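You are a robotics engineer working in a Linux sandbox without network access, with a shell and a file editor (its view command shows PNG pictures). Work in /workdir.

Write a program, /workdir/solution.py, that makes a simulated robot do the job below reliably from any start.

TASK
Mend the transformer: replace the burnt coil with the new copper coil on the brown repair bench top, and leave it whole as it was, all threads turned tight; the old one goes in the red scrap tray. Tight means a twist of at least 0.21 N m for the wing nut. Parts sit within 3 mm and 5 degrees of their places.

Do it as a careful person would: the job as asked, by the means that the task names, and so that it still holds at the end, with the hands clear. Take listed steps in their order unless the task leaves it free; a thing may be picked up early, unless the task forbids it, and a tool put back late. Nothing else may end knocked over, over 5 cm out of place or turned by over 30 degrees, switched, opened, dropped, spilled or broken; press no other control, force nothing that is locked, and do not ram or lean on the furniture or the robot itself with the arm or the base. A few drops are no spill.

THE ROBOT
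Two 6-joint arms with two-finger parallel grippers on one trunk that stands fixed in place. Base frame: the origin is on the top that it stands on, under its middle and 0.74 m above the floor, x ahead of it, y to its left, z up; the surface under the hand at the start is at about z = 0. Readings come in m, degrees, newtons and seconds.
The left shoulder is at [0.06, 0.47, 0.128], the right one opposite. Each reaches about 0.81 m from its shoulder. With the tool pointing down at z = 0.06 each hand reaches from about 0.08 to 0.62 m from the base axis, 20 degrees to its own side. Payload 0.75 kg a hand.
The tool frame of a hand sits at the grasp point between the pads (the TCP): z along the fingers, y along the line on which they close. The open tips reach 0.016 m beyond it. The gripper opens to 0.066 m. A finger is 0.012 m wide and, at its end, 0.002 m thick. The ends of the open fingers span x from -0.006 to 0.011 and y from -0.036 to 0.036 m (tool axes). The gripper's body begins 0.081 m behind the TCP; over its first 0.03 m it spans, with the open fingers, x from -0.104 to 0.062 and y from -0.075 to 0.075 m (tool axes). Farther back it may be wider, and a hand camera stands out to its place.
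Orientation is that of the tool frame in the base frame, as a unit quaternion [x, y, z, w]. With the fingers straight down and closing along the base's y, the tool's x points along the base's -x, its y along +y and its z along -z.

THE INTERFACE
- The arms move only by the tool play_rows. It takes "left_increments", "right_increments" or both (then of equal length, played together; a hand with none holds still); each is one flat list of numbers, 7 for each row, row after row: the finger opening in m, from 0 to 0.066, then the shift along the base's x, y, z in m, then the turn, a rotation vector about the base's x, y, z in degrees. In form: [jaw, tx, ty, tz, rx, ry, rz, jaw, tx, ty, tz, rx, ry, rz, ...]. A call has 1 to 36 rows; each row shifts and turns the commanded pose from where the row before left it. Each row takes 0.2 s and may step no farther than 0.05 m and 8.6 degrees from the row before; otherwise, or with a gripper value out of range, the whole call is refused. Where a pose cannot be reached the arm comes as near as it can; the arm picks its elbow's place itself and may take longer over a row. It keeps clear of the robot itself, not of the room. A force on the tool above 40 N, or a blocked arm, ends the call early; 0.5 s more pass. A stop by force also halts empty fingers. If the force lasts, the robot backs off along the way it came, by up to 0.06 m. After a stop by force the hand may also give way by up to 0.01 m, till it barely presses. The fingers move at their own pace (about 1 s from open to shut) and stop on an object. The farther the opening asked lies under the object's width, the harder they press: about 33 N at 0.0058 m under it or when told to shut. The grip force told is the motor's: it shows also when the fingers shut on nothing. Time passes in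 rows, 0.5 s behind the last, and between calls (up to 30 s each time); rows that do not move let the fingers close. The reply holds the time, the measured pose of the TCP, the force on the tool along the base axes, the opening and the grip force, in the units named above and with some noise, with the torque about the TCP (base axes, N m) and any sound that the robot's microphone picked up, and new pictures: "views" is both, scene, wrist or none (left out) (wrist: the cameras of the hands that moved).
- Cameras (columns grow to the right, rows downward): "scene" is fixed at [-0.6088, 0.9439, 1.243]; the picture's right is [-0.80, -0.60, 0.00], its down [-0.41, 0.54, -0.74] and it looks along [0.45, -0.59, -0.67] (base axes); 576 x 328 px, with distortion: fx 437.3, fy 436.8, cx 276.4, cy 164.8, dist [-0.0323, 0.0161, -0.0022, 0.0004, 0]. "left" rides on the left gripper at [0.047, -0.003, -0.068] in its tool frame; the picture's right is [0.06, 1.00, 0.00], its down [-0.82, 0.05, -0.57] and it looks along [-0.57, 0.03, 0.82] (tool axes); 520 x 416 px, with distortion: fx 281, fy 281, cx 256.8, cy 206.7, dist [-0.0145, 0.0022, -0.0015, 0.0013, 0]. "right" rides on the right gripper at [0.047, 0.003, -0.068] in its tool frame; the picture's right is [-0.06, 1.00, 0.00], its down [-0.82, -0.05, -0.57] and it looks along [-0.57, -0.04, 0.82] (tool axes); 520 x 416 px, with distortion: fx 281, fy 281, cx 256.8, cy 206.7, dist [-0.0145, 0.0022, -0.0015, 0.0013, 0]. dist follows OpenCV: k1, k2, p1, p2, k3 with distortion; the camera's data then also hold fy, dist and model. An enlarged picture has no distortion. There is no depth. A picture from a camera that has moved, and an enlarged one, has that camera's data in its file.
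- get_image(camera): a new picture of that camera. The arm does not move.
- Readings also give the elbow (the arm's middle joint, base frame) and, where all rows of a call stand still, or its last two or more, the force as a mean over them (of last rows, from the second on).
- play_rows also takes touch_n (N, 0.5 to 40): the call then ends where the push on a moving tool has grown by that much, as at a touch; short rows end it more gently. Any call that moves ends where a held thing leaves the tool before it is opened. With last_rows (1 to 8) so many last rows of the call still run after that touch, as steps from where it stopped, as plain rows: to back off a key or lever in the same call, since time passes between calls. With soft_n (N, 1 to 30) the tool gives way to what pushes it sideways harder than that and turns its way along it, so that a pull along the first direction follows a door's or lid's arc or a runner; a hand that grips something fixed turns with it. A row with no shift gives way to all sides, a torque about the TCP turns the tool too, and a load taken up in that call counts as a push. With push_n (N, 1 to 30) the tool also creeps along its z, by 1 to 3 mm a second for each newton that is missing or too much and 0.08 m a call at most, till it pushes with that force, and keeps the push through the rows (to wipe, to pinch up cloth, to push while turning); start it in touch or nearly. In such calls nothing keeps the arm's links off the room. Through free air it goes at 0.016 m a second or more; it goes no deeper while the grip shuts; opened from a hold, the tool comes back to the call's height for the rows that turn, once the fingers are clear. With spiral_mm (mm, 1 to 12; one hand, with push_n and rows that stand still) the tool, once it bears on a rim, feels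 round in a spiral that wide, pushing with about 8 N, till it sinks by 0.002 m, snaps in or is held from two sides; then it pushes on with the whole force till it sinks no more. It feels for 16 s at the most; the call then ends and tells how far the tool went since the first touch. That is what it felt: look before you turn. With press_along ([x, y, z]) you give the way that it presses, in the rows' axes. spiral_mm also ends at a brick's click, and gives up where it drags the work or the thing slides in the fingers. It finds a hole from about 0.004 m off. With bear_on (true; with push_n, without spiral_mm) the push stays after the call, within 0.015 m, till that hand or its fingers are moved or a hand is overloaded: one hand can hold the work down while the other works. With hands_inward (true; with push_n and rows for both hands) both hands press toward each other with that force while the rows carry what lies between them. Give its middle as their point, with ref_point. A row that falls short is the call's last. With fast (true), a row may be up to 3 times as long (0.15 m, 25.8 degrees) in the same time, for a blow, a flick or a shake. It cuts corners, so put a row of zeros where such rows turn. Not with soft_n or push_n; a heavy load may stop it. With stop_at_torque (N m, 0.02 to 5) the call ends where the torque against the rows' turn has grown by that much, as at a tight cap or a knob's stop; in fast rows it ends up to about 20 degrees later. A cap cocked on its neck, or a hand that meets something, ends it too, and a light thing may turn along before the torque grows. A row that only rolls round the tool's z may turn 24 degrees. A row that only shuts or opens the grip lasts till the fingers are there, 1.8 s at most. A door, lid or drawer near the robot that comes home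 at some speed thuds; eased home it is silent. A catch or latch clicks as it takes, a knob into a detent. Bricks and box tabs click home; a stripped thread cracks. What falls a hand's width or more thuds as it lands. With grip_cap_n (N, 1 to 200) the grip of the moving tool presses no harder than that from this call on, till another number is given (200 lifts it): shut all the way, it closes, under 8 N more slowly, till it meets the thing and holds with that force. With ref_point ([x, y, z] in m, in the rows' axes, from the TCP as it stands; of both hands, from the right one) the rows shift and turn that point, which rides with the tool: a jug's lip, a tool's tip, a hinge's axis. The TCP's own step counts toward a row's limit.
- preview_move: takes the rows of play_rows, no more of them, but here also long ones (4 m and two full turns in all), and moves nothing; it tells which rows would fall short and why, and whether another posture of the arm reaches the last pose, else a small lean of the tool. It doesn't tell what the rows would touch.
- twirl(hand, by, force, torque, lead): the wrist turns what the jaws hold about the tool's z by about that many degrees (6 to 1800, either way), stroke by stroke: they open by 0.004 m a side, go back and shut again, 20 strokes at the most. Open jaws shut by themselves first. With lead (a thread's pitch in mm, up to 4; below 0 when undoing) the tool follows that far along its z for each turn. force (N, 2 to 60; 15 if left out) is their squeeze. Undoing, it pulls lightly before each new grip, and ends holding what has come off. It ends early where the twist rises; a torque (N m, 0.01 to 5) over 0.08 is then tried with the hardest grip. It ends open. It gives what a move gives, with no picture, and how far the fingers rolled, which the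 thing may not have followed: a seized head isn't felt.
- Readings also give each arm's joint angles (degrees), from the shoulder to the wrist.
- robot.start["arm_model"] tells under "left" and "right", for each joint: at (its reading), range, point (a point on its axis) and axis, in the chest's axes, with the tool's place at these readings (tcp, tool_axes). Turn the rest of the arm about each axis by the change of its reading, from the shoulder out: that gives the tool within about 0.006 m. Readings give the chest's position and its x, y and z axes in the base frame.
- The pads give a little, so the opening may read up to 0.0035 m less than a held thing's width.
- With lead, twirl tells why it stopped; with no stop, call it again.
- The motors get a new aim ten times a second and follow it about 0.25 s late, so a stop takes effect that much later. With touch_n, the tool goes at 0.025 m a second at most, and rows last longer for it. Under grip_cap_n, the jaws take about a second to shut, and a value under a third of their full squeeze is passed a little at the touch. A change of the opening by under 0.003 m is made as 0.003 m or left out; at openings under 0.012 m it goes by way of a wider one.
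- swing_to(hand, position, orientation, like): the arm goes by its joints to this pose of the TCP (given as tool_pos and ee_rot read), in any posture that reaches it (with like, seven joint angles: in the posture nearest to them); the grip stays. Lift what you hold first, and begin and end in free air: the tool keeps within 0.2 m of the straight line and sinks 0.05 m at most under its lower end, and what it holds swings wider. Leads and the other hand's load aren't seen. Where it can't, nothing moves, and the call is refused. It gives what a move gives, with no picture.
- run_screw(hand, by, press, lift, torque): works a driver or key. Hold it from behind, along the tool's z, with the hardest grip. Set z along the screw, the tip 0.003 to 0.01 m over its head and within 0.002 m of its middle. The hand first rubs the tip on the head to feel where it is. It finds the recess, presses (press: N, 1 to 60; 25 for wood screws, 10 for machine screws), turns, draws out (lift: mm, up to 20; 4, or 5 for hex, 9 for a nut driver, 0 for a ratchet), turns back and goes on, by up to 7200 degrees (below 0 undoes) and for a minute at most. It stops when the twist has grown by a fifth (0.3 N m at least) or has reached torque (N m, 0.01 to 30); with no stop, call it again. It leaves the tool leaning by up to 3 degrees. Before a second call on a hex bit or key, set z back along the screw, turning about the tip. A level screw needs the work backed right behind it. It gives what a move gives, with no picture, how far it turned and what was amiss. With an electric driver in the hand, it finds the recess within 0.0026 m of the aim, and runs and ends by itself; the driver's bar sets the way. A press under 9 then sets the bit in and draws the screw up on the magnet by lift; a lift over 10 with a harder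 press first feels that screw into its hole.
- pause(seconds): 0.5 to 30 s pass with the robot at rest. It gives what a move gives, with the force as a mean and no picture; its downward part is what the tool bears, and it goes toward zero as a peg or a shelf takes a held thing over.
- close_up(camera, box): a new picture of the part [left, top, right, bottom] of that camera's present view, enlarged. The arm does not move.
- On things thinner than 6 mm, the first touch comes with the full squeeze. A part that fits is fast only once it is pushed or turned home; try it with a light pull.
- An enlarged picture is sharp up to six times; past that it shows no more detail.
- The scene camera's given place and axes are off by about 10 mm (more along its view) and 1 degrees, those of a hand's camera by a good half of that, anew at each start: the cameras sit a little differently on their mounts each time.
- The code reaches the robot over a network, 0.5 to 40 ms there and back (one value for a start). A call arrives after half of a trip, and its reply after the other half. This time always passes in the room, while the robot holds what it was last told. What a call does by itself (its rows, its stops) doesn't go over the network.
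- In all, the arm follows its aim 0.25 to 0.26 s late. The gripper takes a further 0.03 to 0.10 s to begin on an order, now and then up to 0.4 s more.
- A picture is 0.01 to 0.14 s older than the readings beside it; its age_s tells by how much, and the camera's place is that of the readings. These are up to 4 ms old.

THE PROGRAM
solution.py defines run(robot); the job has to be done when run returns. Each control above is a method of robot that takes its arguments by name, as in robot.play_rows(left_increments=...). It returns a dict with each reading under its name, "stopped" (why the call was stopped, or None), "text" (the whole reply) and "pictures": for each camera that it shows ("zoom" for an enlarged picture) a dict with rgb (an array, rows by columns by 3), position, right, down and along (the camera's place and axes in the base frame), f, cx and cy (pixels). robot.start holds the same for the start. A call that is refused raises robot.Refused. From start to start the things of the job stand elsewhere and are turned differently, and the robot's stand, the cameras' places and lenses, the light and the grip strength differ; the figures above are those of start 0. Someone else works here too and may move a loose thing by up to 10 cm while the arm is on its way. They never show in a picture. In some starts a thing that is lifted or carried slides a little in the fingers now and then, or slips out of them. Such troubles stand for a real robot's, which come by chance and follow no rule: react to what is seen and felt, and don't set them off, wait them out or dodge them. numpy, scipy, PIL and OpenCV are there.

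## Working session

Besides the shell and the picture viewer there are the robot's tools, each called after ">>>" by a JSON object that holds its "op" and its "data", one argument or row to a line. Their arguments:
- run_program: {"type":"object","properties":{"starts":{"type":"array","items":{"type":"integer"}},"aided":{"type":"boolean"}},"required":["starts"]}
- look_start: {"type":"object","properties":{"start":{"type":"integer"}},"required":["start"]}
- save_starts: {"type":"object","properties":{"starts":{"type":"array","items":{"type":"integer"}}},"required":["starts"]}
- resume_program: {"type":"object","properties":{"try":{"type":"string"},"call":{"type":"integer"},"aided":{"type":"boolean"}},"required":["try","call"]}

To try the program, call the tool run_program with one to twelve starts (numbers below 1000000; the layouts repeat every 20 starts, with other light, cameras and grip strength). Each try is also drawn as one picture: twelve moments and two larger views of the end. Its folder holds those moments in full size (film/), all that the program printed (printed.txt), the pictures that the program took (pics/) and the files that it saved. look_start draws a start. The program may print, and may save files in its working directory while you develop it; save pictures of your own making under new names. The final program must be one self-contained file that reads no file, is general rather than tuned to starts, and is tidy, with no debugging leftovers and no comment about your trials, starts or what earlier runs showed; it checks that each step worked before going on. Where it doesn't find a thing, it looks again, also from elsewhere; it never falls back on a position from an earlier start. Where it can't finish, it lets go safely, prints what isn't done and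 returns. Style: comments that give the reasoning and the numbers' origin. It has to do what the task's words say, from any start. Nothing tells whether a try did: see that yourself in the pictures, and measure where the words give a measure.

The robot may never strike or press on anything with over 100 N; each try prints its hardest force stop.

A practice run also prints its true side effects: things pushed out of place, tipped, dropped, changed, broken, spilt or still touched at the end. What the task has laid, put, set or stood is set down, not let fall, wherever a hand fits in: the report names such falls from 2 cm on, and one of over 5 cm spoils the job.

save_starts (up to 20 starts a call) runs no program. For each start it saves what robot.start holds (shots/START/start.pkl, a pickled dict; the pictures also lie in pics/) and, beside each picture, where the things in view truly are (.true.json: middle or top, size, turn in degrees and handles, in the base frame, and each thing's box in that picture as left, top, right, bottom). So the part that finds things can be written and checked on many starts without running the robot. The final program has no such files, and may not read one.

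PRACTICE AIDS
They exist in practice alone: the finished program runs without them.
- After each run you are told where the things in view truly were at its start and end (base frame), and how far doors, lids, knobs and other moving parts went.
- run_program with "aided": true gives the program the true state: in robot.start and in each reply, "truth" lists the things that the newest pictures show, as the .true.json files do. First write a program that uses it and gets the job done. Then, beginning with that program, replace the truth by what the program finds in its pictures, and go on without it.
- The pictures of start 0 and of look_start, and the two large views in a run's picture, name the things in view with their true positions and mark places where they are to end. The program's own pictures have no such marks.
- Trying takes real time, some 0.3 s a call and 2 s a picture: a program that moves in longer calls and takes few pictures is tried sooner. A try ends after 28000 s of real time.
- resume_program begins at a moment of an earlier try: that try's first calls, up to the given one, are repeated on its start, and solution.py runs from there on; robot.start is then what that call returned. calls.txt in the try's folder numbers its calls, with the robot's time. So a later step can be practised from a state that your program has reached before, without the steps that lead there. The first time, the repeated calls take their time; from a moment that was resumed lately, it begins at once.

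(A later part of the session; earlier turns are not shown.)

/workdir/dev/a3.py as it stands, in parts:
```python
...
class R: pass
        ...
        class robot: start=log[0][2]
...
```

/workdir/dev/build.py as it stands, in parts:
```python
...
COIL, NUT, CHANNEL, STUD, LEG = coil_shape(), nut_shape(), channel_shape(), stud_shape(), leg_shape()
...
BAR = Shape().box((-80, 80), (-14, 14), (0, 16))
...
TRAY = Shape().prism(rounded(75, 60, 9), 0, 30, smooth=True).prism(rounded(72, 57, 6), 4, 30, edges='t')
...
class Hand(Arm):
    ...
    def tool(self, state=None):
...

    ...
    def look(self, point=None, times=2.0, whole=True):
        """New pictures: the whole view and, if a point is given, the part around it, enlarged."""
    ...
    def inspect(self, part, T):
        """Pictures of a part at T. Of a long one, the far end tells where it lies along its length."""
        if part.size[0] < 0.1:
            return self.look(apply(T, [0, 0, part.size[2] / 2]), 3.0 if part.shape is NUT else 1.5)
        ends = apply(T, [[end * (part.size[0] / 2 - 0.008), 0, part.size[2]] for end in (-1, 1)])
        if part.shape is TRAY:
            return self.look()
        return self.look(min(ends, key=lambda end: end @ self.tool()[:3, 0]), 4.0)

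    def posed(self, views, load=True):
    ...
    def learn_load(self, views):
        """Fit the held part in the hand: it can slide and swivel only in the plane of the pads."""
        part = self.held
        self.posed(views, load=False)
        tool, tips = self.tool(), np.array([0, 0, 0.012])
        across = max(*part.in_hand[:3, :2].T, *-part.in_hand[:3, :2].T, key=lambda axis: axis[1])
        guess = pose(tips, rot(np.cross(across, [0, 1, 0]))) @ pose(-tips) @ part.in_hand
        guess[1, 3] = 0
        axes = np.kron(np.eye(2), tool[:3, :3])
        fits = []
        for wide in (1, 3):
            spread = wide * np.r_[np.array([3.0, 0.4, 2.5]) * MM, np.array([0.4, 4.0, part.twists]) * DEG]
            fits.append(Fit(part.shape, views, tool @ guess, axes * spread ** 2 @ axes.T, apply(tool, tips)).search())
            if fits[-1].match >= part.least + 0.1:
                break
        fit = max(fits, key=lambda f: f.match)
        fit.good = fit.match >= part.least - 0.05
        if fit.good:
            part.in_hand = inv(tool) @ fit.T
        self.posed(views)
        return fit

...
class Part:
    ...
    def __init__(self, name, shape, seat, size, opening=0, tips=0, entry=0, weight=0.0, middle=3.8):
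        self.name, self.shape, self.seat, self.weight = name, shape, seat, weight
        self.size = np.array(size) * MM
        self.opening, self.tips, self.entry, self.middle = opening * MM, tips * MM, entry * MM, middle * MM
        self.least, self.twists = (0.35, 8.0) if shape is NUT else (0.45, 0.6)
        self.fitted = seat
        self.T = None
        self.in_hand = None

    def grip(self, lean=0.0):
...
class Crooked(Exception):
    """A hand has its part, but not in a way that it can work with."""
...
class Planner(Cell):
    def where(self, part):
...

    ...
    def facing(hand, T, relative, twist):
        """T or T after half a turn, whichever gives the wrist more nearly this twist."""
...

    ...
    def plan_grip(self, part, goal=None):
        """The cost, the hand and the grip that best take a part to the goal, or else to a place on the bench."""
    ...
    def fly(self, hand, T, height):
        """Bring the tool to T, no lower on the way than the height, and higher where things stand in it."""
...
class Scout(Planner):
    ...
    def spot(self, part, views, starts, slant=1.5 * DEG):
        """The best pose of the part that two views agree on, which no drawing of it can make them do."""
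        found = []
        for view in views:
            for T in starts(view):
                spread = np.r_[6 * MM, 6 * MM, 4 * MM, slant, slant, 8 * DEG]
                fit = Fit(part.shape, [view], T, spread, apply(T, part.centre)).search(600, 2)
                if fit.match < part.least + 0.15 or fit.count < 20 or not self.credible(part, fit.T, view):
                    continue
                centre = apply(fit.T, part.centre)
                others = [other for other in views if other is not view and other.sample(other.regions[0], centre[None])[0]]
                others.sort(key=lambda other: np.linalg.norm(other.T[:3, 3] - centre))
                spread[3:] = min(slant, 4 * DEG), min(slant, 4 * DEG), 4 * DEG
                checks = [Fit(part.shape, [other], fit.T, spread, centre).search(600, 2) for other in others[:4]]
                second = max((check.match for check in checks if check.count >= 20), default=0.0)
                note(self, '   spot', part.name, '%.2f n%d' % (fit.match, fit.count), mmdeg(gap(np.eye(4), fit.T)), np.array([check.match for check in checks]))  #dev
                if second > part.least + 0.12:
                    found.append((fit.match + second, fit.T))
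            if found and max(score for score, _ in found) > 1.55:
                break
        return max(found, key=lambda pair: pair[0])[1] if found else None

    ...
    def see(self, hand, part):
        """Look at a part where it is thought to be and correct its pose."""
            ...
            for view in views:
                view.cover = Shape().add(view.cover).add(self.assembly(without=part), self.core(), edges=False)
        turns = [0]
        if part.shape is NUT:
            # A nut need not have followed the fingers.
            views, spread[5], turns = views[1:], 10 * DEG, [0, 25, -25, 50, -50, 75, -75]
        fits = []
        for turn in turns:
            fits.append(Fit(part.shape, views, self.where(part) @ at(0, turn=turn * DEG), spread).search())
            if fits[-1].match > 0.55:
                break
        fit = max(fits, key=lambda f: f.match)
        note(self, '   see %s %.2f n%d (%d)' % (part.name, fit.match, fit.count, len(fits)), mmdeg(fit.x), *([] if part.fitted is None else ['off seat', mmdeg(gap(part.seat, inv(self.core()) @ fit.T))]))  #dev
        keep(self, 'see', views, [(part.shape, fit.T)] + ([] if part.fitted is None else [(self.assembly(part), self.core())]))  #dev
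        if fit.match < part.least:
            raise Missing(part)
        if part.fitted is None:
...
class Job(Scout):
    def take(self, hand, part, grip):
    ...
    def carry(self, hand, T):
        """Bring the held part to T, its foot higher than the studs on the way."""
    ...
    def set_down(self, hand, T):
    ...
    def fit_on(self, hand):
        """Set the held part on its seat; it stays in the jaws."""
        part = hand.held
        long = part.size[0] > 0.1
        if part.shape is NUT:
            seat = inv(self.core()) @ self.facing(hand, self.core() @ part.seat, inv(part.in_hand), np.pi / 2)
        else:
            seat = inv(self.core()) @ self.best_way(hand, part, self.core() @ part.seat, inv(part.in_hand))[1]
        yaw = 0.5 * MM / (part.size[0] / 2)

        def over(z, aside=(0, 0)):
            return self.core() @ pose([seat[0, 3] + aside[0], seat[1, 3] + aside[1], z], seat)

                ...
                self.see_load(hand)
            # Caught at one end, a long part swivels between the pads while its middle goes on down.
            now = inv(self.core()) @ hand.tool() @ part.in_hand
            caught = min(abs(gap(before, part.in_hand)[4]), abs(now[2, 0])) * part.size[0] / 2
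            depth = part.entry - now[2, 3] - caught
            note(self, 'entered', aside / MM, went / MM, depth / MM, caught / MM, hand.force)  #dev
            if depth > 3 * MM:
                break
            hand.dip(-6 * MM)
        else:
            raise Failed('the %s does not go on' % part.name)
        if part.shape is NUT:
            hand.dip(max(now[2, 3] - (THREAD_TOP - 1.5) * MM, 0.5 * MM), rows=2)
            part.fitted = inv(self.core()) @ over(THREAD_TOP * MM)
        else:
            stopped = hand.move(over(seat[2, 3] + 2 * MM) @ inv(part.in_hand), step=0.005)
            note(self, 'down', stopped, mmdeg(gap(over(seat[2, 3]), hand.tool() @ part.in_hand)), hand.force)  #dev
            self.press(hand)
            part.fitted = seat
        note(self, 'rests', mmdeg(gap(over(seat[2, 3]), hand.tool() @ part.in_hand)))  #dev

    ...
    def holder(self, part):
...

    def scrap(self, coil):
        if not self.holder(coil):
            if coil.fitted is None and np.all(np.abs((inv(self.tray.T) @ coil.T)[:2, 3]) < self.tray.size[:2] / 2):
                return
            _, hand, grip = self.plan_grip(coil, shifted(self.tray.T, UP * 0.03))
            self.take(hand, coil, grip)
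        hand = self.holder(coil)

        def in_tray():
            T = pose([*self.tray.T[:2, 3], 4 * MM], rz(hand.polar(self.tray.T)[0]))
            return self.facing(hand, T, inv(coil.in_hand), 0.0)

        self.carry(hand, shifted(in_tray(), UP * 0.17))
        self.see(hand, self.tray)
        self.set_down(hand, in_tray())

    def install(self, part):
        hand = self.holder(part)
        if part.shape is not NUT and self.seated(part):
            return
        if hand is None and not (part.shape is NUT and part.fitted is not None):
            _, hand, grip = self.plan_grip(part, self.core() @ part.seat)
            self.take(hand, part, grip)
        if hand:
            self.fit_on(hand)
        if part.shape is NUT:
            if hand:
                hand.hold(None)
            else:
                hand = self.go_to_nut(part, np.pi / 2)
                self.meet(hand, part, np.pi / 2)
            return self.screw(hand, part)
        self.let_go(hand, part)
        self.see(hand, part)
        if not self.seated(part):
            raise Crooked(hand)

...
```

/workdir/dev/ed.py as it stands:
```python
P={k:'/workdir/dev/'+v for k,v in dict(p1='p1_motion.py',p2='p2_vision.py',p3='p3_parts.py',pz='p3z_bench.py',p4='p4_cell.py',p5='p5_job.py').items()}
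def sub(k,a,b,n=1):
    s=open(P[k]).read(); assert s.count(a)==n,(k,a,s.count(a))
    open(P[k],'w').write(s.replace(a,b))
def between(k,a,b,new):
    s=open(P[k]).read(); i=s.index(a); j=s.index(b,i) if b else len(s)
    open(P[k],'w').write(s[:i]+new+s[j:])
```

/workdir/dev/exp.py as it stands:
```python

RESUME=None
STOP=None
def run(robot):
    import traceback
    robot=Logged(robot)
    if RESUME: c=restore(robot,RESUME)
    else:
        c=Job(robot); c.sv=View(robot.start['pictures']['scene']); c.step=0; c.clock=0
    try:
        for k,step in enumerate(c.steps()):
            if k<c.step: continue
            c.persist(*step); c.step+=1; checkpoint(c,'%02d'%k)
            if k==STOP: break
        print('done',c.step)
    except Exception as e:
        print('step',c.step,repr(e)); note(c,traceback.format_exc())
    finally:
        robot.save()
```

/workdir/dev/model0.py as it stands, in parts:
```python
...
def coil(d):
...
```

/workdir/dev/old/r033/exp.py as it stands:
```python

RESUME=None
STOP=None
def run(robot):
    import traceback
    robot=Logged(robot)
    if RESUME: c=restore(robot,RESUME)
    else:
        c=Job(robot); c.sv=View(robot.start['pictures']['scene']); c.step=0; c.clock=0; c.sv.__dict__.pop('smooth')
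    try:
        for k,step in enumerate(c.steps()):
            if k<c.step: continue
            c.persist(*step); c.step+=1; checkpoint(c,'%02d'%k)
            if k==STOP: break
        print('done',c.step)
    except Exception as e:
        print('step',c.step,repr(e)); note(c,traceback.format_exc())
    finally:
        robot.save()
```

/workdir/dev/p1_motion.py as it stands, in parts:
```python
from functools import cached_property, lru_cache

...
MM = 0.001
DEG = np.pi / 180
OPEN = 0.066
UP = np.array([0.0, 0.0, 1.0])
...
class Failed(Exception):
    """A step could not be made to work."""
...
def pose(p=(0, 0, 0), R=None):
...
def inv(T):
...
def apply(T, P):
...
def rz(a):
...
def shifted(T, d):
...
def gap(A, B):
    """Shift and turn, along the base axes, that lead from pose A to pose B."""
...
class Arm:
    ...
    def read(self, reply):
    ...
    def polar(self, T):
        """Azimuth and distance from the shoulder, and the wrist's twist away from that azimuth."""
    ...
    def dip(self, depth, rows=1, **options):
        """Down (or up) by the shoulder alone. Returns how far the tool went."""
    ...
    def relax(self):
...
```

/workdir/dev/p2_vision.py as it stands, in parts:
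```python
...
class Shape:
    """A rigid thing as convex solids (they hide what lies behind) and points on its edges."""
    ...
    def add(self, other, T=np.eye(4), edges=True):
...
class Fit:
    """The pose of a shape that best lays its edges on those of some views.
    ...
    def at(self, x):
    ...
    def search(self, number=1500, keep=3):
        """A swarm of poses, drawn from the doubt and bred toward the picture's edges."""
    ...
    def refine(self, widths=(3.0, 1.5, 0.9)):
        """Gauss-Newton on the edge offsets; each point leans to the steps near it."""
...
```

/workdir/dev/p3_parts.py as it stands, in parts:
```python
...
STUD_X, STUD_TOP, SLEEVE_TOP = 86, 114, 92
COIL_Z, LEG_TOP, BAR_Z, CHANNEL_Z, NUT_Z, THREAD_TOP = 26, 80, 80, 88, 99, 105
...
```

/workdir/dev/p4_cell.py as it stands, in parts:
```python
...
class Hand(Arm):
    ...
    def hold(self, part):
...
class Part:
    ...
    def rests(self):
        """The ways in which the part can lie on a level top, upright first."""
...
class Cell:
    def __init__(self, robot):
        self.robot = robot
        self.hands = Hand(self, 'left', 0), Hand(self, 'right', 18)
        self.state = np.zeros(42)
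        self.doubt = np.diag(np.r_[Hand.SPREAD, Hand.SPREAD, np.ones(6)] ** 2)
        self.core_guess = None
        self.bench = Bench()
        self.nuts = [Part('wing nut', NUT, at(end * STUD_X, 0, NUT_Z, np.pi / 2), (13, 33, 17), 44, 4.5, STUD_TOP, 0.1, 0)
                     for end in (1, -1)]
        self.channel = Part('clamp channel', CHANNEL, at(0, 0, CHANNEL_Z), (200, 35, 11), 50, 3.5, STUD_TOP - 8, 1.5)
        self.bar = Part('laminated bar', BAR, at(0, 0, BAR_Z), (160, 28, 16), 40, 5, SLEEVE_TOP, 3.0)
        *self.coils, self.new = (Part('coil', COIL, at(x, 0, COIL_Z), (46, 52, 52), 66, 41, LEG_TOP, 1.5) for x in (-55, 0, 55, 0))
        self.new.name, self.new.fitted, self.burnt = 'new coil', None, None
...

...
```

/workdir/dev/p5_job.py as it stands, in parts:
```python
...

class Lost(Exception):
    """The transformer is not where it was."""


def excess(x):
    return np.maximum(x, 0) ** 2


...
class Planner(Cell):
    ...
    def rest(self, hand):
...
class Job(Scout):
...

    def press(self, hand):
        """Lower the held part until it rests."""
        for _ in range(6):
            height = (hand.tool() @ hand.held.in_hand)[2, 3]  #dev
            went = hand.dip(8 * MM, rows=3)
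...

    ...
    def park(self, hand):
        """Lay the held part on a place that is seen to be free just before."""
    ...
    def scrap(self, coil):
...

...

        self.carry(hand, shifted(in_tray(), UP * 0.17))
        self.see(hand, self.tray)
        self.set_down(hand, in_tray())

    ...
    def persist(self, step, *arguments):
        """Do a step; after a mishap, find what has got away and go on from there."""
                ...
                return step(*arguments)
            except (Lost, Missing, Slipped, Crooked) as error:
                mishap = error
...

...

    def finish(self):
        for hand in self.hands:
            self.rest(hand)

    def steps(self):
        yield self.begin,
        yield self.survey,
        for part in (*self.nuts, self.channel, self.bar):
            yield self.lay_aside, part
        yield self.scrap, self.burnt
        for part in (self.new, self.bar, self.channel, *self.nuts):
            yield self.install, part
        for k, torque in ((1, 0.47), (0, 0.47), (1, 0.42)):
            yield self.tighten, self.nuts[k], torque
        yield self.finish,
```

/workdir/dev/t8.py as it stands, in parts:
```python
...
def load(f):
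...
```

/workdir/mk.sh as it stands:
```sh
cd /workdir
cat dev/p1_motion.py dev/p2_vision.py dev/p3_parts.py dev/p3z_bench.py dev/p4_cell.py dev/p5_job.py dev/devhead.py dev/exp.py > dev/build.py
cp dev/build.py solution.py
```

```bash
cd /workdir; cat dev/c3.py dev/c4.py dev/t8.py dev/c2.py; ls runs | tail -40; du -sh runs; df -h /workdir | tail -1; free -m
```

```text
import sys,glob,re,collections; sys.path.insert(0,'/workdir/dev')
exec(open('/workdir/dev/t8.py').read().split("if __name__")[0])
for d in sys.argv[1:]:
  res=collections.defaultdict(list)
  for f in sorted(glob.glob(d+'/v*_load.pkl')+glob.glob(d+'/v*_see.pkl')):
    vs,its,h=load(f)
    s,T=its[-1] if 'load' in f else its[0]
    if len(s.edges) not in (len(CHANNEL.edges),len(BAR.edges)): continue
    ends=Shape(); ends.solids=s.solids; ends.edges=s.edges[np.abs(s.edges[:,3])<0.5]
    e=Fit(ends,vs,T,np.full(6,1e-5)).refine((1.0,))
    res['bar' if len(s.edges)==len(BAR.edges) else 'channel',f[-8:-4]].append('%.2f/%d'%(e.match,e.count))
  print(d)
  for k,v in res.items(): print('  ',k,*v)
import sys,glob; sys.path.insert(0,'/workdir/dev')
exec(open('/workdir/dev/t8.py').read().split("if __name__")[0])
# hole size and place on the channel
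for f in sys.argv[1:]:
    vs,its,h=load(f); s,T=its[-1]
    if len(s.edges)!=len(CHANNEL.edges): continue
    out=[]
    for r in (3.2,3.4,3.6,3.8,4.0,4.3):
        H=Shape()
        for x in (-86,86): H.round(r,10.9,11,T=at(x),edges='t')
        H.solids=[]
        e=Fit(H,vs[1:],T,np.r_[1e-3,1e-3,1e-5,1e-5,1e-5,1e-5]).search(); out.append((r,round(e.match,2),(T[:3,:3].T@e.x[:3]/MM).round(1)[:2].tolist()))
    print(f[-16:],max(out,key=lambda o:o[1]))
import sys,runpy; sys.path.insert(0,"/workdir")
g=runpy.run_path('/workdir/dev/build.py'); globals().update({k:v for k,v in g.items() if not k.startswith('__')})
from mont import mont
def load(f):
    u=g['_U'](open(f,'rb')); vs,items,h=u.load(); out=[]
    for jpg,f_,c,T,sol,brown in vs:
        v=View(dict(rgb=cv2.imdecode(jpg,1),f=f_,cx=c[0],cy=c[1],position=T[:3,3],right=T[:3,0],down=T[:3,1],along=T[:3,2])); v.cover.solids=sol; v.brown=brown; out.append(v)
    its=[]
    for s,T in items:
        if isinstance(s,tuple):
            legs,parts=s; s=Shape().add(CORE)
            for x in (-55,0,55)*legs: s.add(LEG,at(x))
            for sh,F in parts: s.add(sh,F)
        its.append((s,T))
    return out,its,h
if __name__=='__main__':
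    ims=[]; k=float(os.environ.get('K',1))
    for f in sys.argv[1:]:
        vs,its,h=load(f)
        for v in vs:
            im=draw(v,[] if os.environ.get('RAW') else its,k*520/v.size[0]); cv2.putText(im,f.split('/')[-1][:-4],(3,12),0,0.4,(0,255,255),1); ims.append(im)
    mont(ims,'/tmp/m.png',int(os.environ.get('C',2)))
from sv import *
import types
for n in map(int,sys.argv[1:]):
    d=survey(n); t0=time.time()
    start=pickle.load(open('/workdir/shots/%d/start.pkl'%n,'rb'))
    c=Job(types.SimpleNamespace(start=start))
    g['Job'].spot.__globals__['note']=lambda *a:None
    out=[n]
    for view in d['first']:
        spread = np.r_[8 * MM, 8 * MM, 15 * MM, 4 * DEG, 4 * DEG, 5 * DEG]
        fits = [Fit(c.assembly(), [view], T, spread, apply(T, UP * 0.06)).search() for T in hunt(c.sketch(), view)]
        out+=[[(round(f.match,2),int(np.linalg.norm(gap(f.T,d['core'])[:2])/MM)) for f in sorted(fits,key=lambda f:-f.match)[:3]]]
    c.core_guess=d['core']
    for s in('left','right'):
        w=[v for v in d['first'] if v.side==s][0].wood[0]
        for v in d['scan']+d['cal']:
            if v.side==s: v.brown=(w,0.05)
    views=[v for s in('left','right') for v in [x for x in d['cal'] if x.side==s][:1]+[x for x in d['scan'] if x.side==s]]
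    for part,name in((c.tray,'red scrap tray'),(c.new,'copper coil')):
        t0=time.time()
        T=c.spot(part,views,lambda view: hunt(part.shape, view, keep=3))
        out+=[name[:3],None if T is None else int(np.linalg.norm(T[:2,3]-d['truth'][name]['centre'][:2])/MM),'%.0fs'%(time.time()-t0)]
        if T is not None: part.T=level(T)
    print(*out,flush=True)
029_start4
029_start5
029_start6
029_start7
029_start8
029_start9
030_start11
030_start13
030_start15
030_start16
030_start17
030_start18
030_start19
030_start3
031_start12
031_start19
031_start4
031_start5
032_start0
032_start1
033_start10
033_start12
033_start18
033_start2
033_start4
033_start5
034_start18
034_start19
035_start11
035_start13
035_start14
035_start15
035_start16
035_start17
035_start3
035_start38
035_start6
035_start7
035_start8
035_start9
2.8G	runs
/dev/vda        252G  4.2G   77G   6% /
               total        used        free      shared  buff/cache   available
Mem:            3984         353        3552          13         306        3631
Swap:              0           0           0
```

```bash
cd /workdir; grep -n -A70 "MISHAP" runs/035_start17/notes.txt | cut -c1-220 | head -130
```

```text
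230:[297 576] MISHAP Slipped lay_aside ['']
231-[298 576]  fly right top 0.180 cost 0.0
232-[300 579]  fly right top 0.180 cost 0.0
233-[302 584]  fly right top 0.180 cost 0.0
234-[304 592]    spot clamp channel 0.77 n190 [ 368.88 -285.25   -0.92   -1.26   -1.53   31.18] [0.76 0.81]
235-[304 592]    spot clamp channel 0.86 n136 [ 301.67 -325.16   -2.18    2.52   -0.25   31.18] [0.72 0.82]
236-[304 592] LOCATED clamp channel False [ 301.67 -325.16   -2.18    0.33    3.35 -148.78] was [ 334.62 -304.83   87.43    0.69   -0.38 -148.61]
237-[304 592] == checkpoint 04 call 304
238-[304 592] plan laminated bar 4.8 right twist 19 lean 0 [9.2, 4.8]
239-[304 592]  fly right top 0.180 cost 0.0
240-[307 606]    core 0.74 n735 [ 0.02  0.32  1.03 -0.26 -0.03 -0.14]
241-[307 606]    see laminated bar 0.89 n457 (1) [ 0.01  0.71 -0.96  0.03 -0.02  0.03] off seat [-0.71  0.01 -0.96  0.02  0.03  0.03]
242-[311 610]    core 0.75 n680 [ 0.11 -0.01 -0.07  0.25 -0.03 -0.06]
243-[311 610]    see laminated bar 0.87 n475 (1) [ 0.01  0.11  0.11  0.08 -0.17 -0.05] off seat [-0.82  0.02 -0.86  0.19  0.11 -0.02]
244-[314 617] gripped laminated bar 1 0.0278 32.7 [-0.1   0.43 -0.15  0.04 -0.02 -0.14]
245-[315 619] lifted None [ 0.27  1.77 25.78  0.21 -0.17 -0.15] F [ 0.1 -1.1 -8.6]
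246-[317 619]    load 0.88 n502 [-0.22 -0.26 -0.49  0.47  0.01 -0.01] in hand [ 0.8  -0.22  0.34 -0.01  0.44  0.02]
247-[317 619] parking laminated bar 0.8 [ -27.61 -183.21    0.      0.      0.    -73.  ]
248-[317 619]  fly right top 0.156 cost 0.0
249-[320 628]    load 0.89 n502 [-0.06  0.15  0.65 -0.58 -0.09  0.16] in hand [ 0.52 -0.   -0.31 -0.08 -0.15 -0.16]
250-[320 628]    free? 0 24 44
251-[320 628]  fly right top 0.159 cost 0.0
252-[323 632]    load 0.90 n500 [-0.04  0.08  0.04 -0.1   0.04  0.17] in hand [ 0.41  0.   -0.35 -0.07 -0.23 -0.17]
253-[325 638]    dip from 10.4 went 6.5 [ 2.5 -5.6 -7.3]
254-[326 640]    dip from 3.9 went 4.6 [ 1.6 -3.3 -3.9]
255-[327 642]    dip from -0.7 went 0.6 [ 0.  -6.4  4.1]
256-[332 646]    see laminated bar 0.86 n471 (1) [ 0.04  0.06 -0.75  2.69  0.42 -0.22]
257-[332 646] == checkpoint 05 call 332
258-[332 646] plan burnt coil 0.9 left twist -16 lean -10 [0.9, 56.1]
259-[332 646]  fly right top 0.240 cost 0.0
260-[333 654]  fly left top 0.242 cost 0.0
261-[336 658]    core 0.77 n907 [-0.37  0.34  0.98  0.13 -0.33 -0.13]
262-[336 658]    see burnt coil 0.83 n943 (1) [0.01 0.08 0.19 0.08 0.01 0.05] off seat [-0.08  0.01  0.19 -0.01  0.08  0.05]
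263-[339 661]    core 0.75 n855 [-0.08 -0.32  0.29  0.17 -0.04 -0.01]
264-[339 661]    see burnt coil 0.83 n1036 (1) [ 0.01 -0.09 -0.22 -0.11 -0.    0.  ] off seat [ 0.01  0.02 -0.03 -0.01 -0.03  0.05]
265-[347 675] gripped burnt coil 6 0.0516 26.2 [-0.08 -0.58  0.88  0.19 -0.14 -0.15]
266-[348 679] lifted None [ 0.88 -1.12 69.1  -0.32 -0.2   0.04] F [ 2.5 -7.3 -0.6]
267-[350 679]    load 0.74 n1572 [-0.04 -0.22  0.22  0.02  0.02  0.06] in hand [-2.48  0.03  1.07  0.01 -9.83 -0.06]
268-[350 679]  fly left top 0.232 cost 0.0
269-[352 686]    see scrap tray 0.93 n149 (1) [ 2.35  5.1  -0.33  0.32  0.2   1.  ]
270-[352 686]  fly left top 0.235 cost 0.0
271-[355 690]    load 0.77 n1573 [-0.07  0.07  0.03 -0.1   0.02  0.01] in hand [-2.37  0.    1.04  0.07 -9.77 -0.01]
272-[357 695]    dip from 14.9 went 6.2 [-0.3  1.3 -4.4]
273-[358 696]    dip from 8.7 went 4.4 [-2.9  4.  -4.4]
274-[359 698]    dip from 4.3 went 0.2 [-3.7  5.3  2.9]
275-[364 703]    see burnt coil 0.80 n1450 (1) [-0.68  0.27 -0.27 -0.51 -0.64  0.1 ]
276-[364 703] == checkpoint 06 call 364
277-[364 703] plan new coil 0.0 right twist -37 lean 0 [96.3, 0.0]
278-[364 703]  fly left top 0.240 cost 0.0
279-[365 708]  fly right top 0.240 cost 0.0
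280-[368 712]    see new coil 0.85 n1292 (1) [ 5.5   1.93  0.68 -0.32 -0.38 -0.38]
281-[371 716]    see new coil 0.82 n1504 (1) [-0.12 -0.46 -0.16 -0.08 -0.01  0.13]
282-[375 724] gripped new coil 2 0.0516 32.5 [ 0.22  0.13 -0.84 -0.04  0.13  0.18]
283-[376 726] lifted None [ 0.92  1.57 32.12  0.3  -0.18 -0.08] F [ 2.5  5.2 -0.3]
284-[378 726]    load 0.75 n1654 [ 0.44  0.21 -0.45 -0.01  0.25 -0.03] in hand [-0.29  0.01 -0.39 -0.1  -0.1   0.03]
285-[378 726]  fly right top 0.192 cost 0.0
286-[381 733]    load 0.72 n1652 [-0.03 -0.01  0.02  0.19  0.13 -0.04] in hand [-0.24 -0.   -0.41 -0.13  0.09  0.05]
287-[381 733]    core 0.80 n281 [-0.01 -0.16 -0.5   0.13 -0.01 -0.07]
288-[385 737]    load 0.72 n1653 [-0.03 -0.01  0.   -0.01  0.14 -0.04] in hand [-0.23  0.   -0.41 -0.14  0.07  0.04]
289-[385 737]    core 0.81 n329 [ 0.28 -0.62  0.2   0.33  0.01 -0.09]
290-[385 737] align 1 [ 0.22 -0.2  -0.56  0.33  0.16 -0.09]
291-[386 741] entered [0. 0.] 10.696924258754263 6.594709163892278 0.0 [-0.7 -1.7 -4.9]
292-[387 744] down None [ 0.04  0.1   1.3  -0.04 -0.01 -0.13] [-1.6 -4.2 -6.4]
293-[388 746]    dip from 26.8 went 1.0 [-2.1 -6.5 -1.3]
294-[388 746] rests [ 0.07  0.27  0.33 -0.19 -0.14 -0.13]
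295-[393 750]    core 0.71 n854 [-0.05  0.51  0.64  0.02  0.03  0.08]
296-[393 750]    see new coil 0.79 n1234 (1) [ 0.19 -0.28  0.17 -0.31 -0.25 -0.15] off seat [  0.28   0.19   0.17  -0.48  -0.39 179.85]
297-[393 750] == checkpoint 07 call 393
298-[393 750] plan laminated bar 4.1 right twist -0 lean 0 [73.3, 4.1]
299-[393 750]  fly right top 0.165 cost 0.0
300-[396 758]    see laminated bar 0.88 n446 (1) [-0.01 -0.54 -0.68  0.24  0.07 -0.08]
```

```bash
cd /workdir/dev; mkdir -p old/r035; cp p*.py exp.py devhead.py old/r035/; cat > /tmp/e1.py <<'EOF'
from ed import *
sub('p4','''        self.fitted = seat
        self.T = None
        self.in_hand = None
''','''        self.long = shape in (BAR, CHANNEL)
        self.fitted = seat
        self.T = None
        self.in_hand = None

    def fit(self, views, guess, spread, pivot=None, **swarm):
        """Lay the part on the views. A long one's sides match anywhere along it, so an end has to match too."""
        fit = Fit(self.shape, views, guess, spread, pivot).search(**swarm)
        if self.long and fit.match >= self.least:
            ends = Shape().add(self.shape)
            ends.edges = ends.edges[np.abs(ends.edges[:, 3]) < 0.5]

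            def end_match(T, views):
                end = Fit(ends, views, T, np.full(6, 1e-5)).refine((1.0,))
                return end.match * (end.count >= 8)

            if end_match(fit.T, views) < 0.25:
                slid = max((fit.T @ at(x) for x in np.arange(-90, 90.1, 1.0)), key=lambda T: end_match(T, views[:1]))
                fit = Fit(self.shape, views, slid, spread, pivot).search(**swarm)
                fit.match *= end_match(fit.T, views) >= 0.25
        return fit
''')
sub('p4','fits.append(Fit(part.shape, views, tool @ guess, axes * spread ** 2 @ axes.T, apply(tool, tips)).search())','fits.append(part.fit(views, tool @ guess, axes * spread ** 2 @ axes.T, apply(tool, tips)))')
sub('p5','fit = Fit(part.shape, [view], T, spread, apply(T, part.centre)).search(600, 2)','fit = part.fit([view], T, spread, apply(T, part.centre), number=600, keep=2)')
sub('p5','fits.append(Fit(part.shape, views, self.where(part) @ at(0, turn=turn * DEG), spread).search())','fits.append(part.fit(views, self.where(part) @ at(0, turn=turn * DEG), spread))')
EOF
PYTHONPATH=. python3 /tmp/e1.py; cd ..; sh mk.sh; ls runs/035_start17 | grep pkl | tr '\n' ' '
```

```text
ck_00.pkl ck_01.pkl ck_02.pkl ck_03.pkl ck_04.pkl ck_05.pkl ck_06.pkl ck_07.pkl ck_08.pkl log.pkl v0006_sight.pkl v0008_sight.pkl v0012_cal.pkl v0014_cal.pkl v0016_cal.pkl v0043_cal.pkl v0045_cal.pkl v0047_cal.pkl v0072_see.pkl v0076_see.pkl v0091_see.pkl v0096_see.pkl v0101_see.pkl v0106_see.pkl v0111_see.pkl v0117_see.pkl v0122_see.pkl v0127_see.pkl v0134_see.pkl v0140_see.pkl v0147_see.pkl v0154_see.pkl v0159_load.pkl v0162_load.pkl v0165_load.pkl v0174_see.pkl v0178_see.pkl v0182_see.pkl v0200_see.pkl v0206_see.pkl v0212_see.pkl v0218_see.pkl v0223_see.pkl v0228_see.pkl v0233_see.pkl v0238_see.pkl v0245_see.pkl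 v0252_see.pkl v0259_see.pkl v0265_load.pkl v0268_load.pkl v0271_load.pkl v0279_see.pkl v0283_see.pkl v0286_see.pkl v0292_load.pkl v0295_load.pkl v0304_search.pkl v0307_see.pkl v0311_see.pkl v0317_load.pkl v0320_load.pkl v0323_load.pkl v0332_see.pkl v0336_see.pkl v0339_see.pkl v0350_load.pkl v0352_see.pkl v0355_load.pkl v0364_see.pkl v0368_see.pkl v0371_see.pkl v0378_load.pkl v0381_load.pkl v0385_load.pkl v0393_see.pkl v0396_see.pkl v0399_see.pkl v0405_load.pkl v0408_load.pkl v0410_load.pkl v0426_load.pkl v0437_load.pkl v0440_load.pkl v0447_see.pkl v0450_see.pkl v0454_see.pkl v0461_load.pkl v0464_load.pkl v0467_load.pkl v0474_load.pkl v0477_load.pkl v0488_load.pkl v0491_load.pkl v0501_load.pkl v0505_load.pkl v0509_load.pkl v0512_load.pkl v0523_load.pkl v0526_load.pkl v0531_load.pkl v0534_load.pkl v0554_load.pkl v0557_load.pkl v0565_load.pkl v0568_load.pkl v0573_load.pkl v0576_load.pkl 
```

```bash
cd /workdir; cat > dev/c5.py <<'EOF'
import sys,glob; sys.path.insert(0,'/workdir/dev')
exec(open('/workdir/dev/t8.py').read().split("if __name__")[0])
for f in sys.argv[1:]:
    vs,its,h=load(f)
    s,T=its[-1] if 'load' in f else its[0]
    if len(s.edges) not in (len(CHANNEL.edges),len(BAR.edges)): continue
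    part=Part('x',BAR if len(s.edges)==len(BAR.edges) else CHANNEL,None,(200,35,11))
    out=[];t0=time.time()
    for d in (0,-40,-15,15,40):
        spread=np.r_[7 * MM, 7 * MM, 4 * MM, 1.2 * DEG, 1.2 * DEG, 6 * DEG] if 'see' in f else np.r_[2*MM,2*MM,2*MM,1*DEG,1*DEG,1*DEG]
        fit=part.fit(vs,T@at(d),spread)
        out.append('%.2f %5.1f'%(fit.match,(inv(T)@fit.T)[0,3]/MM))
    print(f[-24:],len(s.edges),' | '.join(out),'%.1fs'%(time.time()-t0),flush=True)
EOF
python3 dev/c5.py runs/035_start17/v0{279,283,286,292,295,307,311,317,320,332,396,399,405,408,447,450,454,461,464,467,474}_*.pkl
```

```text
35_start17/v0283_see.pkl 2712 0.76  -0.0 | 0.76  -0.0 | 0.70  -9.4 | 0.76   0.0 | 0.76  -0.0 1.6s
35_start17/v0286_see.pkl 2712 0.76  -0.0 | 0.76  -0.0 | 0.76   0.0 | 0.76   0.0 | 0.76  -0.0 1.9s
5_start17/v0292_load.pkl 2712 0.77  -0.0 | 0.77  -0.0 | 0.66 -16.1 | 0.77  -0.0 | 0.77   0.0 1.9s
5_start17/v0295_load.pkl 2712 0.73  -0.0 | 0.73  -0.1 | 0.73  -0.0 | 0.73  -0.0 | 0.74  -0.0 2.2s
35_start17/v0307_see.pkl 1632 0.89  -0.0 | 0.67 -32.8 | 0.75 -11.1 | 0.89  -0.0 | 0.89  -0.0 1.8s
35_start17/v0311_see.pkl 1632 0.86   0.0 | 0.62 -37.1 | 0.86   0.0 | 0.87   0.0 | 0.86   0.0 2.2s
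5_start17/v0317_load.pkl 1632 0.88   0.0 | 0.63 -41.1 | 0.88   0.0 | 0.88   0.0 | 0.88  -0.0 2.6s
5_start17/v0320_load.pkl 1632 0.89  -0.0 | 0.61 -39.7 | 0.89  -0.0 | 0.89  -0.0 | 0.89  -0.1 2.6s
35_start17/v0332_see.pkl 1632 0.85   0.1 | 0.85   0.1 | 0.85   0.0 | 0.85   0.1 | 0.85   0.1 2.6s
35_start17/v0396_see.pkl 1632 0.87  -0.0 | 0.87  -0.0 | 0.87  -0.0 | 0.87  -0.0 | 0.87  -0.0 2.2s
35_start17/v0399_see.pkl 1632 0.86  -0.0 | 0.86  -0.0 | 0.86  -0.0 | 0.86   0.0 | 0.86   0.0 2.6s
5_start17/v0405_load.pkl 1632 0.90  -0.0 | 0.90  -0.0 | 0.90  -0.0 | 0.90  -0.0 | 0.90  -0.0 2.9s
5_start17/v0408_load.pkl 1632 0.90  -0.0 | 0.90  -0.0 | 0.90  -0.0 | 0.90  -0.0 | 0.90  -0.1 2.9s
35_start17/v0447_see.pkl 1632 0.93  -0.0 | 0.93  -0.0 | 0.76 -18.1 | 0.93  -0.0 | 0.93  -0.0 2.2s
35_start17/v0450_see.pkl 2712 0.80 -38.5 | 0.80 -38.5 | 0.80 -38.5 | 0.80 -38.5 | 0.80 -38.5 2.2s
35_start17/v0454_see.pkl 2712 0.75 -38.9 | 0.75 -38.9 | 0.75 -38.9 | 0.75 -38.9 | 0.75 -38.9 2.2s
5_start17/v0461_load.pkl 2712 0.71 -38.5 | 0.71 -38.6 | 0.71 -38.5 | 0.71 -38.5 | 0.71 -38.4 2.3s
5_start17/v0464_load.pkl 2712 0.78 -35.0 | 0.78 -35.2 | 0.78 -35.1 | 0.78 -35.1 | 0.78 -35.0 2.2s
5_start17/v0467_load.pkl 2712 0.79 -32.9 | 0.79 -32.9 | 0.79 -32.9 | 0.79 -32.9 | 0.79 -32.9 2.7s
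5_start17/v0474_load.pkl 2712 0.77 -32.6 | 0.77 -32.6 | 0.77 -32.6 | 0.77 -32.6 | 0.77 -32.6 2.7s
```

```bash
cd /workdir/dev; cat > /tmp/e1.py <<'EOF'
from ed import *
between('p4','''            if end_match(fit.T, views) < 0.25:''','''        return fit
''','''            slid = max((fit.T @ at(x) for x in range(-90, 91)), key=lambda T: end_match(T, views[:1]))
            if np.linalg.norm(gap(slid, fit.T)[:3]) > 3 * MM:
                other = Fit(self.shape, views, slid, spread, pivot).search(**swarm)
                fit = max(fit, other, key=lambda f: f.match + end_match(f.T, views))
            fit.match *= end_match(fit.T, views) > 0.25
''')
EOF
PYTHONPATH=. python3 /tmp/e1.py; cd ..; sh mk.sh; python3 dev/c5.py runs/035_start17/v0{279,283,286,292,295,307,311,317,320,332,396,399,405,408,447,450,454,461,464,467,474}_*.pkl;  python3 dev/c5.py runs/035_start9/v*_{see,load}.pkl
```

```text
35_start17/v0283_see.pkl 2712 0.76  -0.0 | 0.76  -0.0 | 0.70  -9.4 | 0.76   0.0 | 0.76  -0.0 2.0s
35_start17/v0286_see.pkl 2712 0.76  -0.0 | 0.76  -0.0 | 0.76   0.0 | 0.76   0.0 | 0.76  -0.0 2.2s
5_start17/v0292_load.pkl 2712 0.77  -0.0 | 0.77  -0.0 | 0.77   0.0 | 0.77  -0.0 | 0.77   0.0 2.4s
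5_start17/v0295_load.pkl 2712 0.73  -0.0 | 0.73  -0.1 | 0.73  -0.0 | 0.73  -0.0 | 0.74  -0.0 2.3s
35_start17/v0307_see.pkl 1632 0.89  -0.0 | 0.89  -0.0 | 0.89  -0.0 | 0.89  -0.0 | 0.89  -0.0 2.8s
35_start17/v0311_see.pkl 1632 0.86   0.0 | 0.86   0.0 | 0.86   0.0 | 0.87   0.0 | 0.86   0.0 2.8s
5_start17/v0317_load.pkl 1632 0.88   0.0 | 0.88   0.0 | 0.88   0.0 | 0.88   0.0 | 0.88  -0.0 3.1s
5_start17/v0320_load.pkl 1632 0.89  -0.0 | 0.89  -0.0 | 0.89  -0.0 | 0.89  -0.0 | 0.89  -0.1 3.2s
35_start17/v0332_see.pkl 1632 0.85   0.1 | 0.85   0.1 | 0.85   0.0 | 0.85   0.1 | 0.85   0.1 2.9s
35_start17/v0396_see.pkl 1632 0.87  -0.0 | 0.87  -0.0 | 0.87  -0.0 | 0.87  -0.0 | 0.87  -0.0 2.7s
35_start17/v0399_see.pkl 1632 0.86  -0.0 | 0.86  -0.0 | 0.86  -0.0 | 0.86   0.0 | 0.86   0.0 3.0s
5_start17/v0405_load.pkl 1632 0.90  -0.0 | 0.90  -0.0 | 0.90  -0.0 | 0.90  -0.0 | 0.90  -0.0 3.2s
5_start17/v0408_load.pkl 1632 0.90  -0.0 | 0.90  -0.0 | 0.90  -0.0 | 0.90  -0.0 | 0.90  -0.1 3.1s
35_start17/v0447_see.pkl 1632 0.93  -0.0 | 0.93  -0.0 | 0.93  -0.0 | 0.93  -0.0 | 0.93  -0.0 2.8s
35_start17/v0450_see.pkl 2712 0.80 -38.5 | 0.80 -38.5 | 0.80 -38.5 | 0.80 -38.5 | 0.80 -38.5 2.3s
35_start17/v0454_see.pkl 2712 0.75 -38.9 | 0.75 -38.9 | 0.75 -38.9 | 0.75 -38.9 | 0.75 -38.9 2.4s
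5_start17/v0461_load.pkl 2712 0.71 -38.5 | 0.71 -38.6 | 0.71 -38.5 | 0.71 -38.5 | 0.71 -38.4 2.4s
5_start17/v0464_load.pkl 2712 0.78 -35.0 | 0.78 -35.2 | 0.78 -35.1 | 0.78 -35.1 | 0.78 -35.0 2.4s
5_start17/v0467_load.pkl 2712 0.79 -32.9 | 0.00 -35.2 | 0.79 -32.9 | 0.79 -32.9 | 0.79 -32.9 2.4s
5_start17/v0474_load.pkl 2712 0.77 -32.6 | 0.77 -32.6 | 0.77 -32.6 | 0.77 -32.6 | 0.77 -32.6 2.6s
035_start9/v0291_see.pkl 2712 0.78  -0.0 | 0.73 -11.3 | 0.73 -11.3 | 0.78  -0.1 | 0.73 -11.4 2.4s
035_start9/v0294_see.pkl 2712 0.79   0.0 | 0.79   0.0 | 0.79   0.1 | 0.79   0.1 | 0.79   0.0 2.2s
035_start9/v0314_see.pkl 2712 0.85   0.0 | 0.84   0.0 | 0.85   0.0 | 0.85   0.0 | 0.85   0.0 2.2s
035_start9/v0318_see.pkl 1632 0.91  -0.0 | 0.91  -0.1 | 0.91  -0.0 | 0.91  -0.0 | 0.91  -0.0 2.9s
035_start9/v0321_see.pkl 1632 0.89  -0.0 | 0.89  -0.0 | 0.89  -0.0 | 0.89  -0.0 | 0.89  -0.0 2.9s
035_start9/v0343_see.pkl 1632 0.90   0.0 | 0.90   0.0 | 0.90  -0.0 | 0.90   0.0 | 0.90   0.0 2.8s
035_start9/v0406_see.pkl 1632 0.83   0.0 | 0.83   0.1 | 0.83   0.0 | 0.83   0.1 | 0.83   0.1 2.6s
035_start9/v0409_see.pkl 1632 0.83   0.1 | 0.85   0.0 | 0.84   0.1 | 0.84   0.1 | 0.85   0.0 2.6s
035_start9/v0438_see.pkl 1632 0.93   0.0 | 0.93   0.0 | 0.93  -0.0 | 0.93   0.0 | 0.76 -23.6 2.9s
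035_start9/v0441_see.pkl 2712 0.87   0.0 | 0.87   0.0 | 0.87   0.0 | 0.87   0.0 | 0.87   0.0 2.2s
035_start9/v0444_see.pkl 2712 0.85   0.0 | 0.85   0.0 | 0.85   0.0 | 0.85   0.0 | 0.85   0.0 2.2s
035_start9/v0478_see.pkl 2712 0.75   0.1 | 0.75   0.1 | 0.75   0.1 | 0.75   0.1 | 0.75   0.1 2.3s
35_start9/v0299_load.pkl 2712 0.78  -0.0 | 0.78  -0.0 | 0.78  -0.0 | 0.78  -0.0 | 0.78   0.0 2.5s
35_start9/v0302_load.pkl 2712 0.78   0.0 | 0.78  -0.0 | 0.78  -0.0 | 0.78   0.0 | 0.78   0.1 2.6s
35_start9/v0305_load.pkl 2712 0.74  -0.0 | 0.74   0.0 | 0.74  -0.0 | 0.74   0.0 | 0.74   0.0 2.6s
35_start9/v0326_load.pkl 1632 0.86  -0.0 | 0.85  -0.1 | 0.85  -0.0 | 0.85  -0.0 | 0.84  -0.1 3.4s
35_start9/v0329_load.pkl 1632 0.90   0.0 | 0.90  -1.7 | 0.90  -1.7 | 0.90   0.0 | 0.90   0.0 3.2s
35_start9/v0332_load.pkl 1632 0.92  -0.0 | 0.92  -0.0 | 0.92  -0.0 | 0.92  -0.0 | 0.92  -0.0 3.1s
35_start9/v0415_load.pkl 1632 0.88   0.0 | 0.88   0.0 | 0.88  -0.0 | 0.88  -0.0 | 0.88  -0.0 3.2s
35_start9/v0418_load.pkl 1632 0.89   0.0 | 0.89   0.0 | 0.89   0.0 | 0.89   0.0 | 0.89  -0.1 3.1s
35_start9/v0422_load.pkl 1632 0.88  -0.2 | 0.88  -0.3 | 0.88  -0.3 | 0.88  -0.2 | 0.88  -0.2 3.1s
35_start9/v0428_load.pkl 1632 0.90  -0.0 | 0.90  -0.0 | 0.90  -0.0 | 0.90  -0.0 | 0.90  -0.0 3.1s
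35_start9/v0431_load.pkl 1632 0.90   0.0 | 0.90   0.0 | 0.90   0.0 | 0.90   0.0 | 0.90   0.0 3.2s
35_start9/v0450_load.pkl 2712 0.76   0.0 | 0.76   0.0 | 0.76   0.0 | 0.76   0.0 | 0.76   0.0 2.4s
35_start9/v0454_load.pkl 2712 0.85   0.0 | 0.85   0.0 | 0.85   0.0 | 0.67 -50.4 | 0.85   0.0 2.4s
35_start9/v0457_load.pkl 2712 0.85  -0.0 | 0.85  -0.0 | 0.85  -0.0 | 0.85   0.0 | 0.85   0.0 2.4s
35_start9/v0467_load.pkl 2712 0.82   0.0 | 0.82   0.1 | 0.78  -0.3 | 0.82   0.1 | 0.82   0.1 2.4s
35_start9/v0470_load.pkl 2712 0.78  -0.0 | 0.78  -0.1 | 0.78  -0.0 | 0.78  -0.0 | 0.78  -0.0 2.3s
```

```bash
cd /workdir/dev; cat > /tmp/e1.py <<'EOF'
from ed import *
sub('p4','key=lambda f: f.match + end_match(f.T, views))','key=lambda f: 3 * f.match + end_match(f.T, views))')
sub('p4','if part.size[0] < 0.1:\n            return self.look(apply(T, [0, 0, part.size[2] / 2]), 3.0 if part.shape is NUT else 1.5)','if part.shape is TRAY:\n            return self.look()\n        if not part.long:\n            return self.look(apply(T, part.centre), 3.0 if part.shape is NUT else 1.5)')
sub('p4','''        if part.shape is TRAY:
            return self.look()
        return self.look(min(''','''        return self.look(min(''')
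sub('p5','''        long = part.size[0] > 0.1
''','''        long = part.long
''')
sub('p5','''            hand.dip(-6 * MM)
        else:
            raise Failed('the %s does not go on' % part.name)
''','''            hand.dip(-6 * MM)
            if abs(part.in_hand[2, 0]) > np.sin(12 * DEG) and long:
                raise Crooked(hand)
        else:
            raise Crooked(hand)
''')
between('p5','    def scrap(self, coil):','    def install(self, part):','''    def scrapped(self, coil):
        return coil.T is not None and bool(
            np.all(np.abs(apply(inv(self.tray.T) @ coil.T, coil.centre)[:2]) < self.tray.size[:2] / 2 - 0.02))

    def scrap(self, coil):
        if self.scrapped(coil):
            return
        if not self.holder(coil):
            _, hand, grip = self.plan_grip(coil, shifted(self.tray.T, UP * 0.03))
            self.take(hand, coil, grip)
        hand = self.holder(coil)

        def in_tray():
            T = pose([*self.tray.T[:2, 3], 4 * MM], rz(hand.polar(self.tray.T)[0]))
            return self.facing(hand, T, inv(coil.in_hand), 0.0)

        for height in (0.17, 0.07):
            self.carry(hand, shifted(in_tray(), UP * height))
            self.see(hand, self.tray)
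        self.set_down(hand, in_tray())
        self.fly(hand, shifted(hand.tool(), UP * 0.07), 0.0)
        self.see(hand, self.tray)
        if not self.scrapped(coil):
            raise Crooked(hand)

''')
EOF
PYTHONPATH=. python3 /tmp/e1.py; cd ..; sh mk.sh; ls runs/035_start9/*see.pkl | sed -n 30,40p; grep -n "scrap tray" runs/035_start9/notes.txt
```

```text
runs/035_start9/v0288_see.pkl
runs/035_start9/v0291_see.pkl
runs/035_start9/v0294_see.pkl
runs/035_start9/v0314_see.pkl
runs/035_start9/v0318_see.pkl
runs/035_start9/v0321_see.pkl
runs/035_start9/v0343_see.pkl
runs/035_start9/v0347_see.pkl
runs/035_start9/v0350_see.pkl
runs/035_start9/v0359_see.pkl
runs/035_start9/v0370_see.pkl
39:[68 196]    spot scrap tray 0.73 n305 [138.49 188.28  -0.46   0.52  -1.27  89.33] [0.82 0.72 0.69 0.74]
40:[68 196]    spot scrap tray 0.74 n311 [137.28 187.53  -0.78   0.48   0.12  89.59] [0.81 0.72 0.69 0.73]
41:[68 196] found scrap tray [137.28 187.53   0.     0.     0.    89.59]
272:[359 716]    see scrap tray 0.92 n135 (1) [-0.62 -0.19  1.04  0.06  0.11  0.65]
```

```bash
cd /workdir/dev; cat > /tmp/e1.py <<'EOF'
from ed import *
sub('p5','''        for height in (0.17, 0.07):
            self.carry(hand, shifted(in_tray(), UP * height))
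            self.see(hand, self.tray)
''','''        self.carry(hand, shifted(in_tray(), UP * 0.17))
        self.see(hand, self.tray)
''')
sub('p5','self.fly(hand, shifted(hand.tool(), UP * 0.07), 0.0)','self.fly(hand, shifted(hand.tool(), UP * 0.1), 0.0)')
between('p5','    def finish(self):',None,'''    def finish(self):
        for hand in self.hands:
            self.rest(hand)

    def steps(self):
        """The job, step by step: what is to be done, the method that does it and its arguments."""
        yield 'find the transformer', self.begin
        yield 'find the burnt coil, the new one and the scrap tray', self.survey
        for part in (*self.nuts, self.channel, self.bar):
            yield 'take off the ' + part.name, self.lay_aside, part
        yield 'put the burnt coil in the scrap tray', self.scrap, self.burnt
        for part in (self.new, self.bar, self.channel, *self.nuts):
            yield 'fit the ' + part.name, self.install, part
        for k, torque in ((1, 0.47), (0, 0.47), (1, 0.42)):
            yield 'tighten the ' + self.nuts[k].name, self.tighten, self.nuts[k], torque
        yield 'take the hands clear', self.finish

    def give_up(self):
        """Lay down what is held, on a free place if that can be done, and take the hands clear."""
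        for hand in self.hands:
            if hand.held:
                with suppress(*TROUBLES):
                    self.park(hand)
            with suppress(*TROUBLES):
                if hand.held:
                    self.press(hand, 30)
            with suppress(*TROUBLES):
                hand.hold(None)
                hand.relax()
                hand.grip(min(hand.width + 12 * MM, OPEN))
                self.rest(hand)


def run(robot):
    job = Job(robot)
    steps = job.steps()
    for what, *step in steps:
        try:
            job.persist(*step)
        except (*TROUBLES, robot.Refused) as trouble:
            job.give_up()
            print('Stopped: %s.' % trouble, 'Not done:', '; '.join([what] + [rest[0] for rest in steps]))
            return
    print('The transformer is mended and the burnt coil is in the scrap tray.')
''')
sub('p5','''class Lost(Exception):
    """The transformer is not where it was."""
''','''class Lost(Exception):
    """The transformer is not where it was."""


MISHAPS = Slipped, Crooked, Missing, Lost
TROUBLES = Failed, *MISHAPS
''')
sub('p5','except (Lost, Missing, Slipped, Crooked) as error:','except MISHAPS as error:')
sub('p5','''    def press(self, hand):
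        """Lower the held part until it rests."""
        for _ in range(6):''','''    def press(self, hand, most=6):
        """Lower the held part until it rests."""
        for _ in range(most):''')
sub('p1','from functools','from contextlib import suppress\nfrom functools')
sub('p4','''        self.nuts = [Part('wing nut', NUT, at(end * STUD_X, 0, NUT_Z, np.pi / 2), (13, 33, 17), 44, 4.5, STUD_TOP, 0.1, 0)
                     for end in (1, -1)]''','''        self.nuts = [Part(name + ' wing nut', NUT, at(x, 0, NUT_Z, np.pi / 2), (13, 33, 17), 44, 4.5, STUD_TOP, 0.1, 0)
                     for name, x in (('right', STUD_X), ('left', -STUD_X))]''')
EOF
PYTHONPATH=. python3 /tmp/e1.py; sed -i 's/c.persist(\*step)/c.persist(*step[1:])/' exp.py; cd ..
cat > dev/final.py <<'EOF'
import re
src=''.join(open('/workdir/dev/'+f).read() for f in 'p1_motion.py p2_vision.py p3_parts.py p3z_bench.py p4_cell.py p5_job.py'.split())
src=''.join(l for l in src.splitlines(True) if not l.rstrip().endswith('#dev'))
open('/workdir/solution.py','w').write(src)
EOF
python3 dev/final.py; python3 -m pyflakes solution.py 2>&1 | head; python3 -c "import solution"; sh mk.sh
```

```text
python3.13: No module named pyflakes
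```

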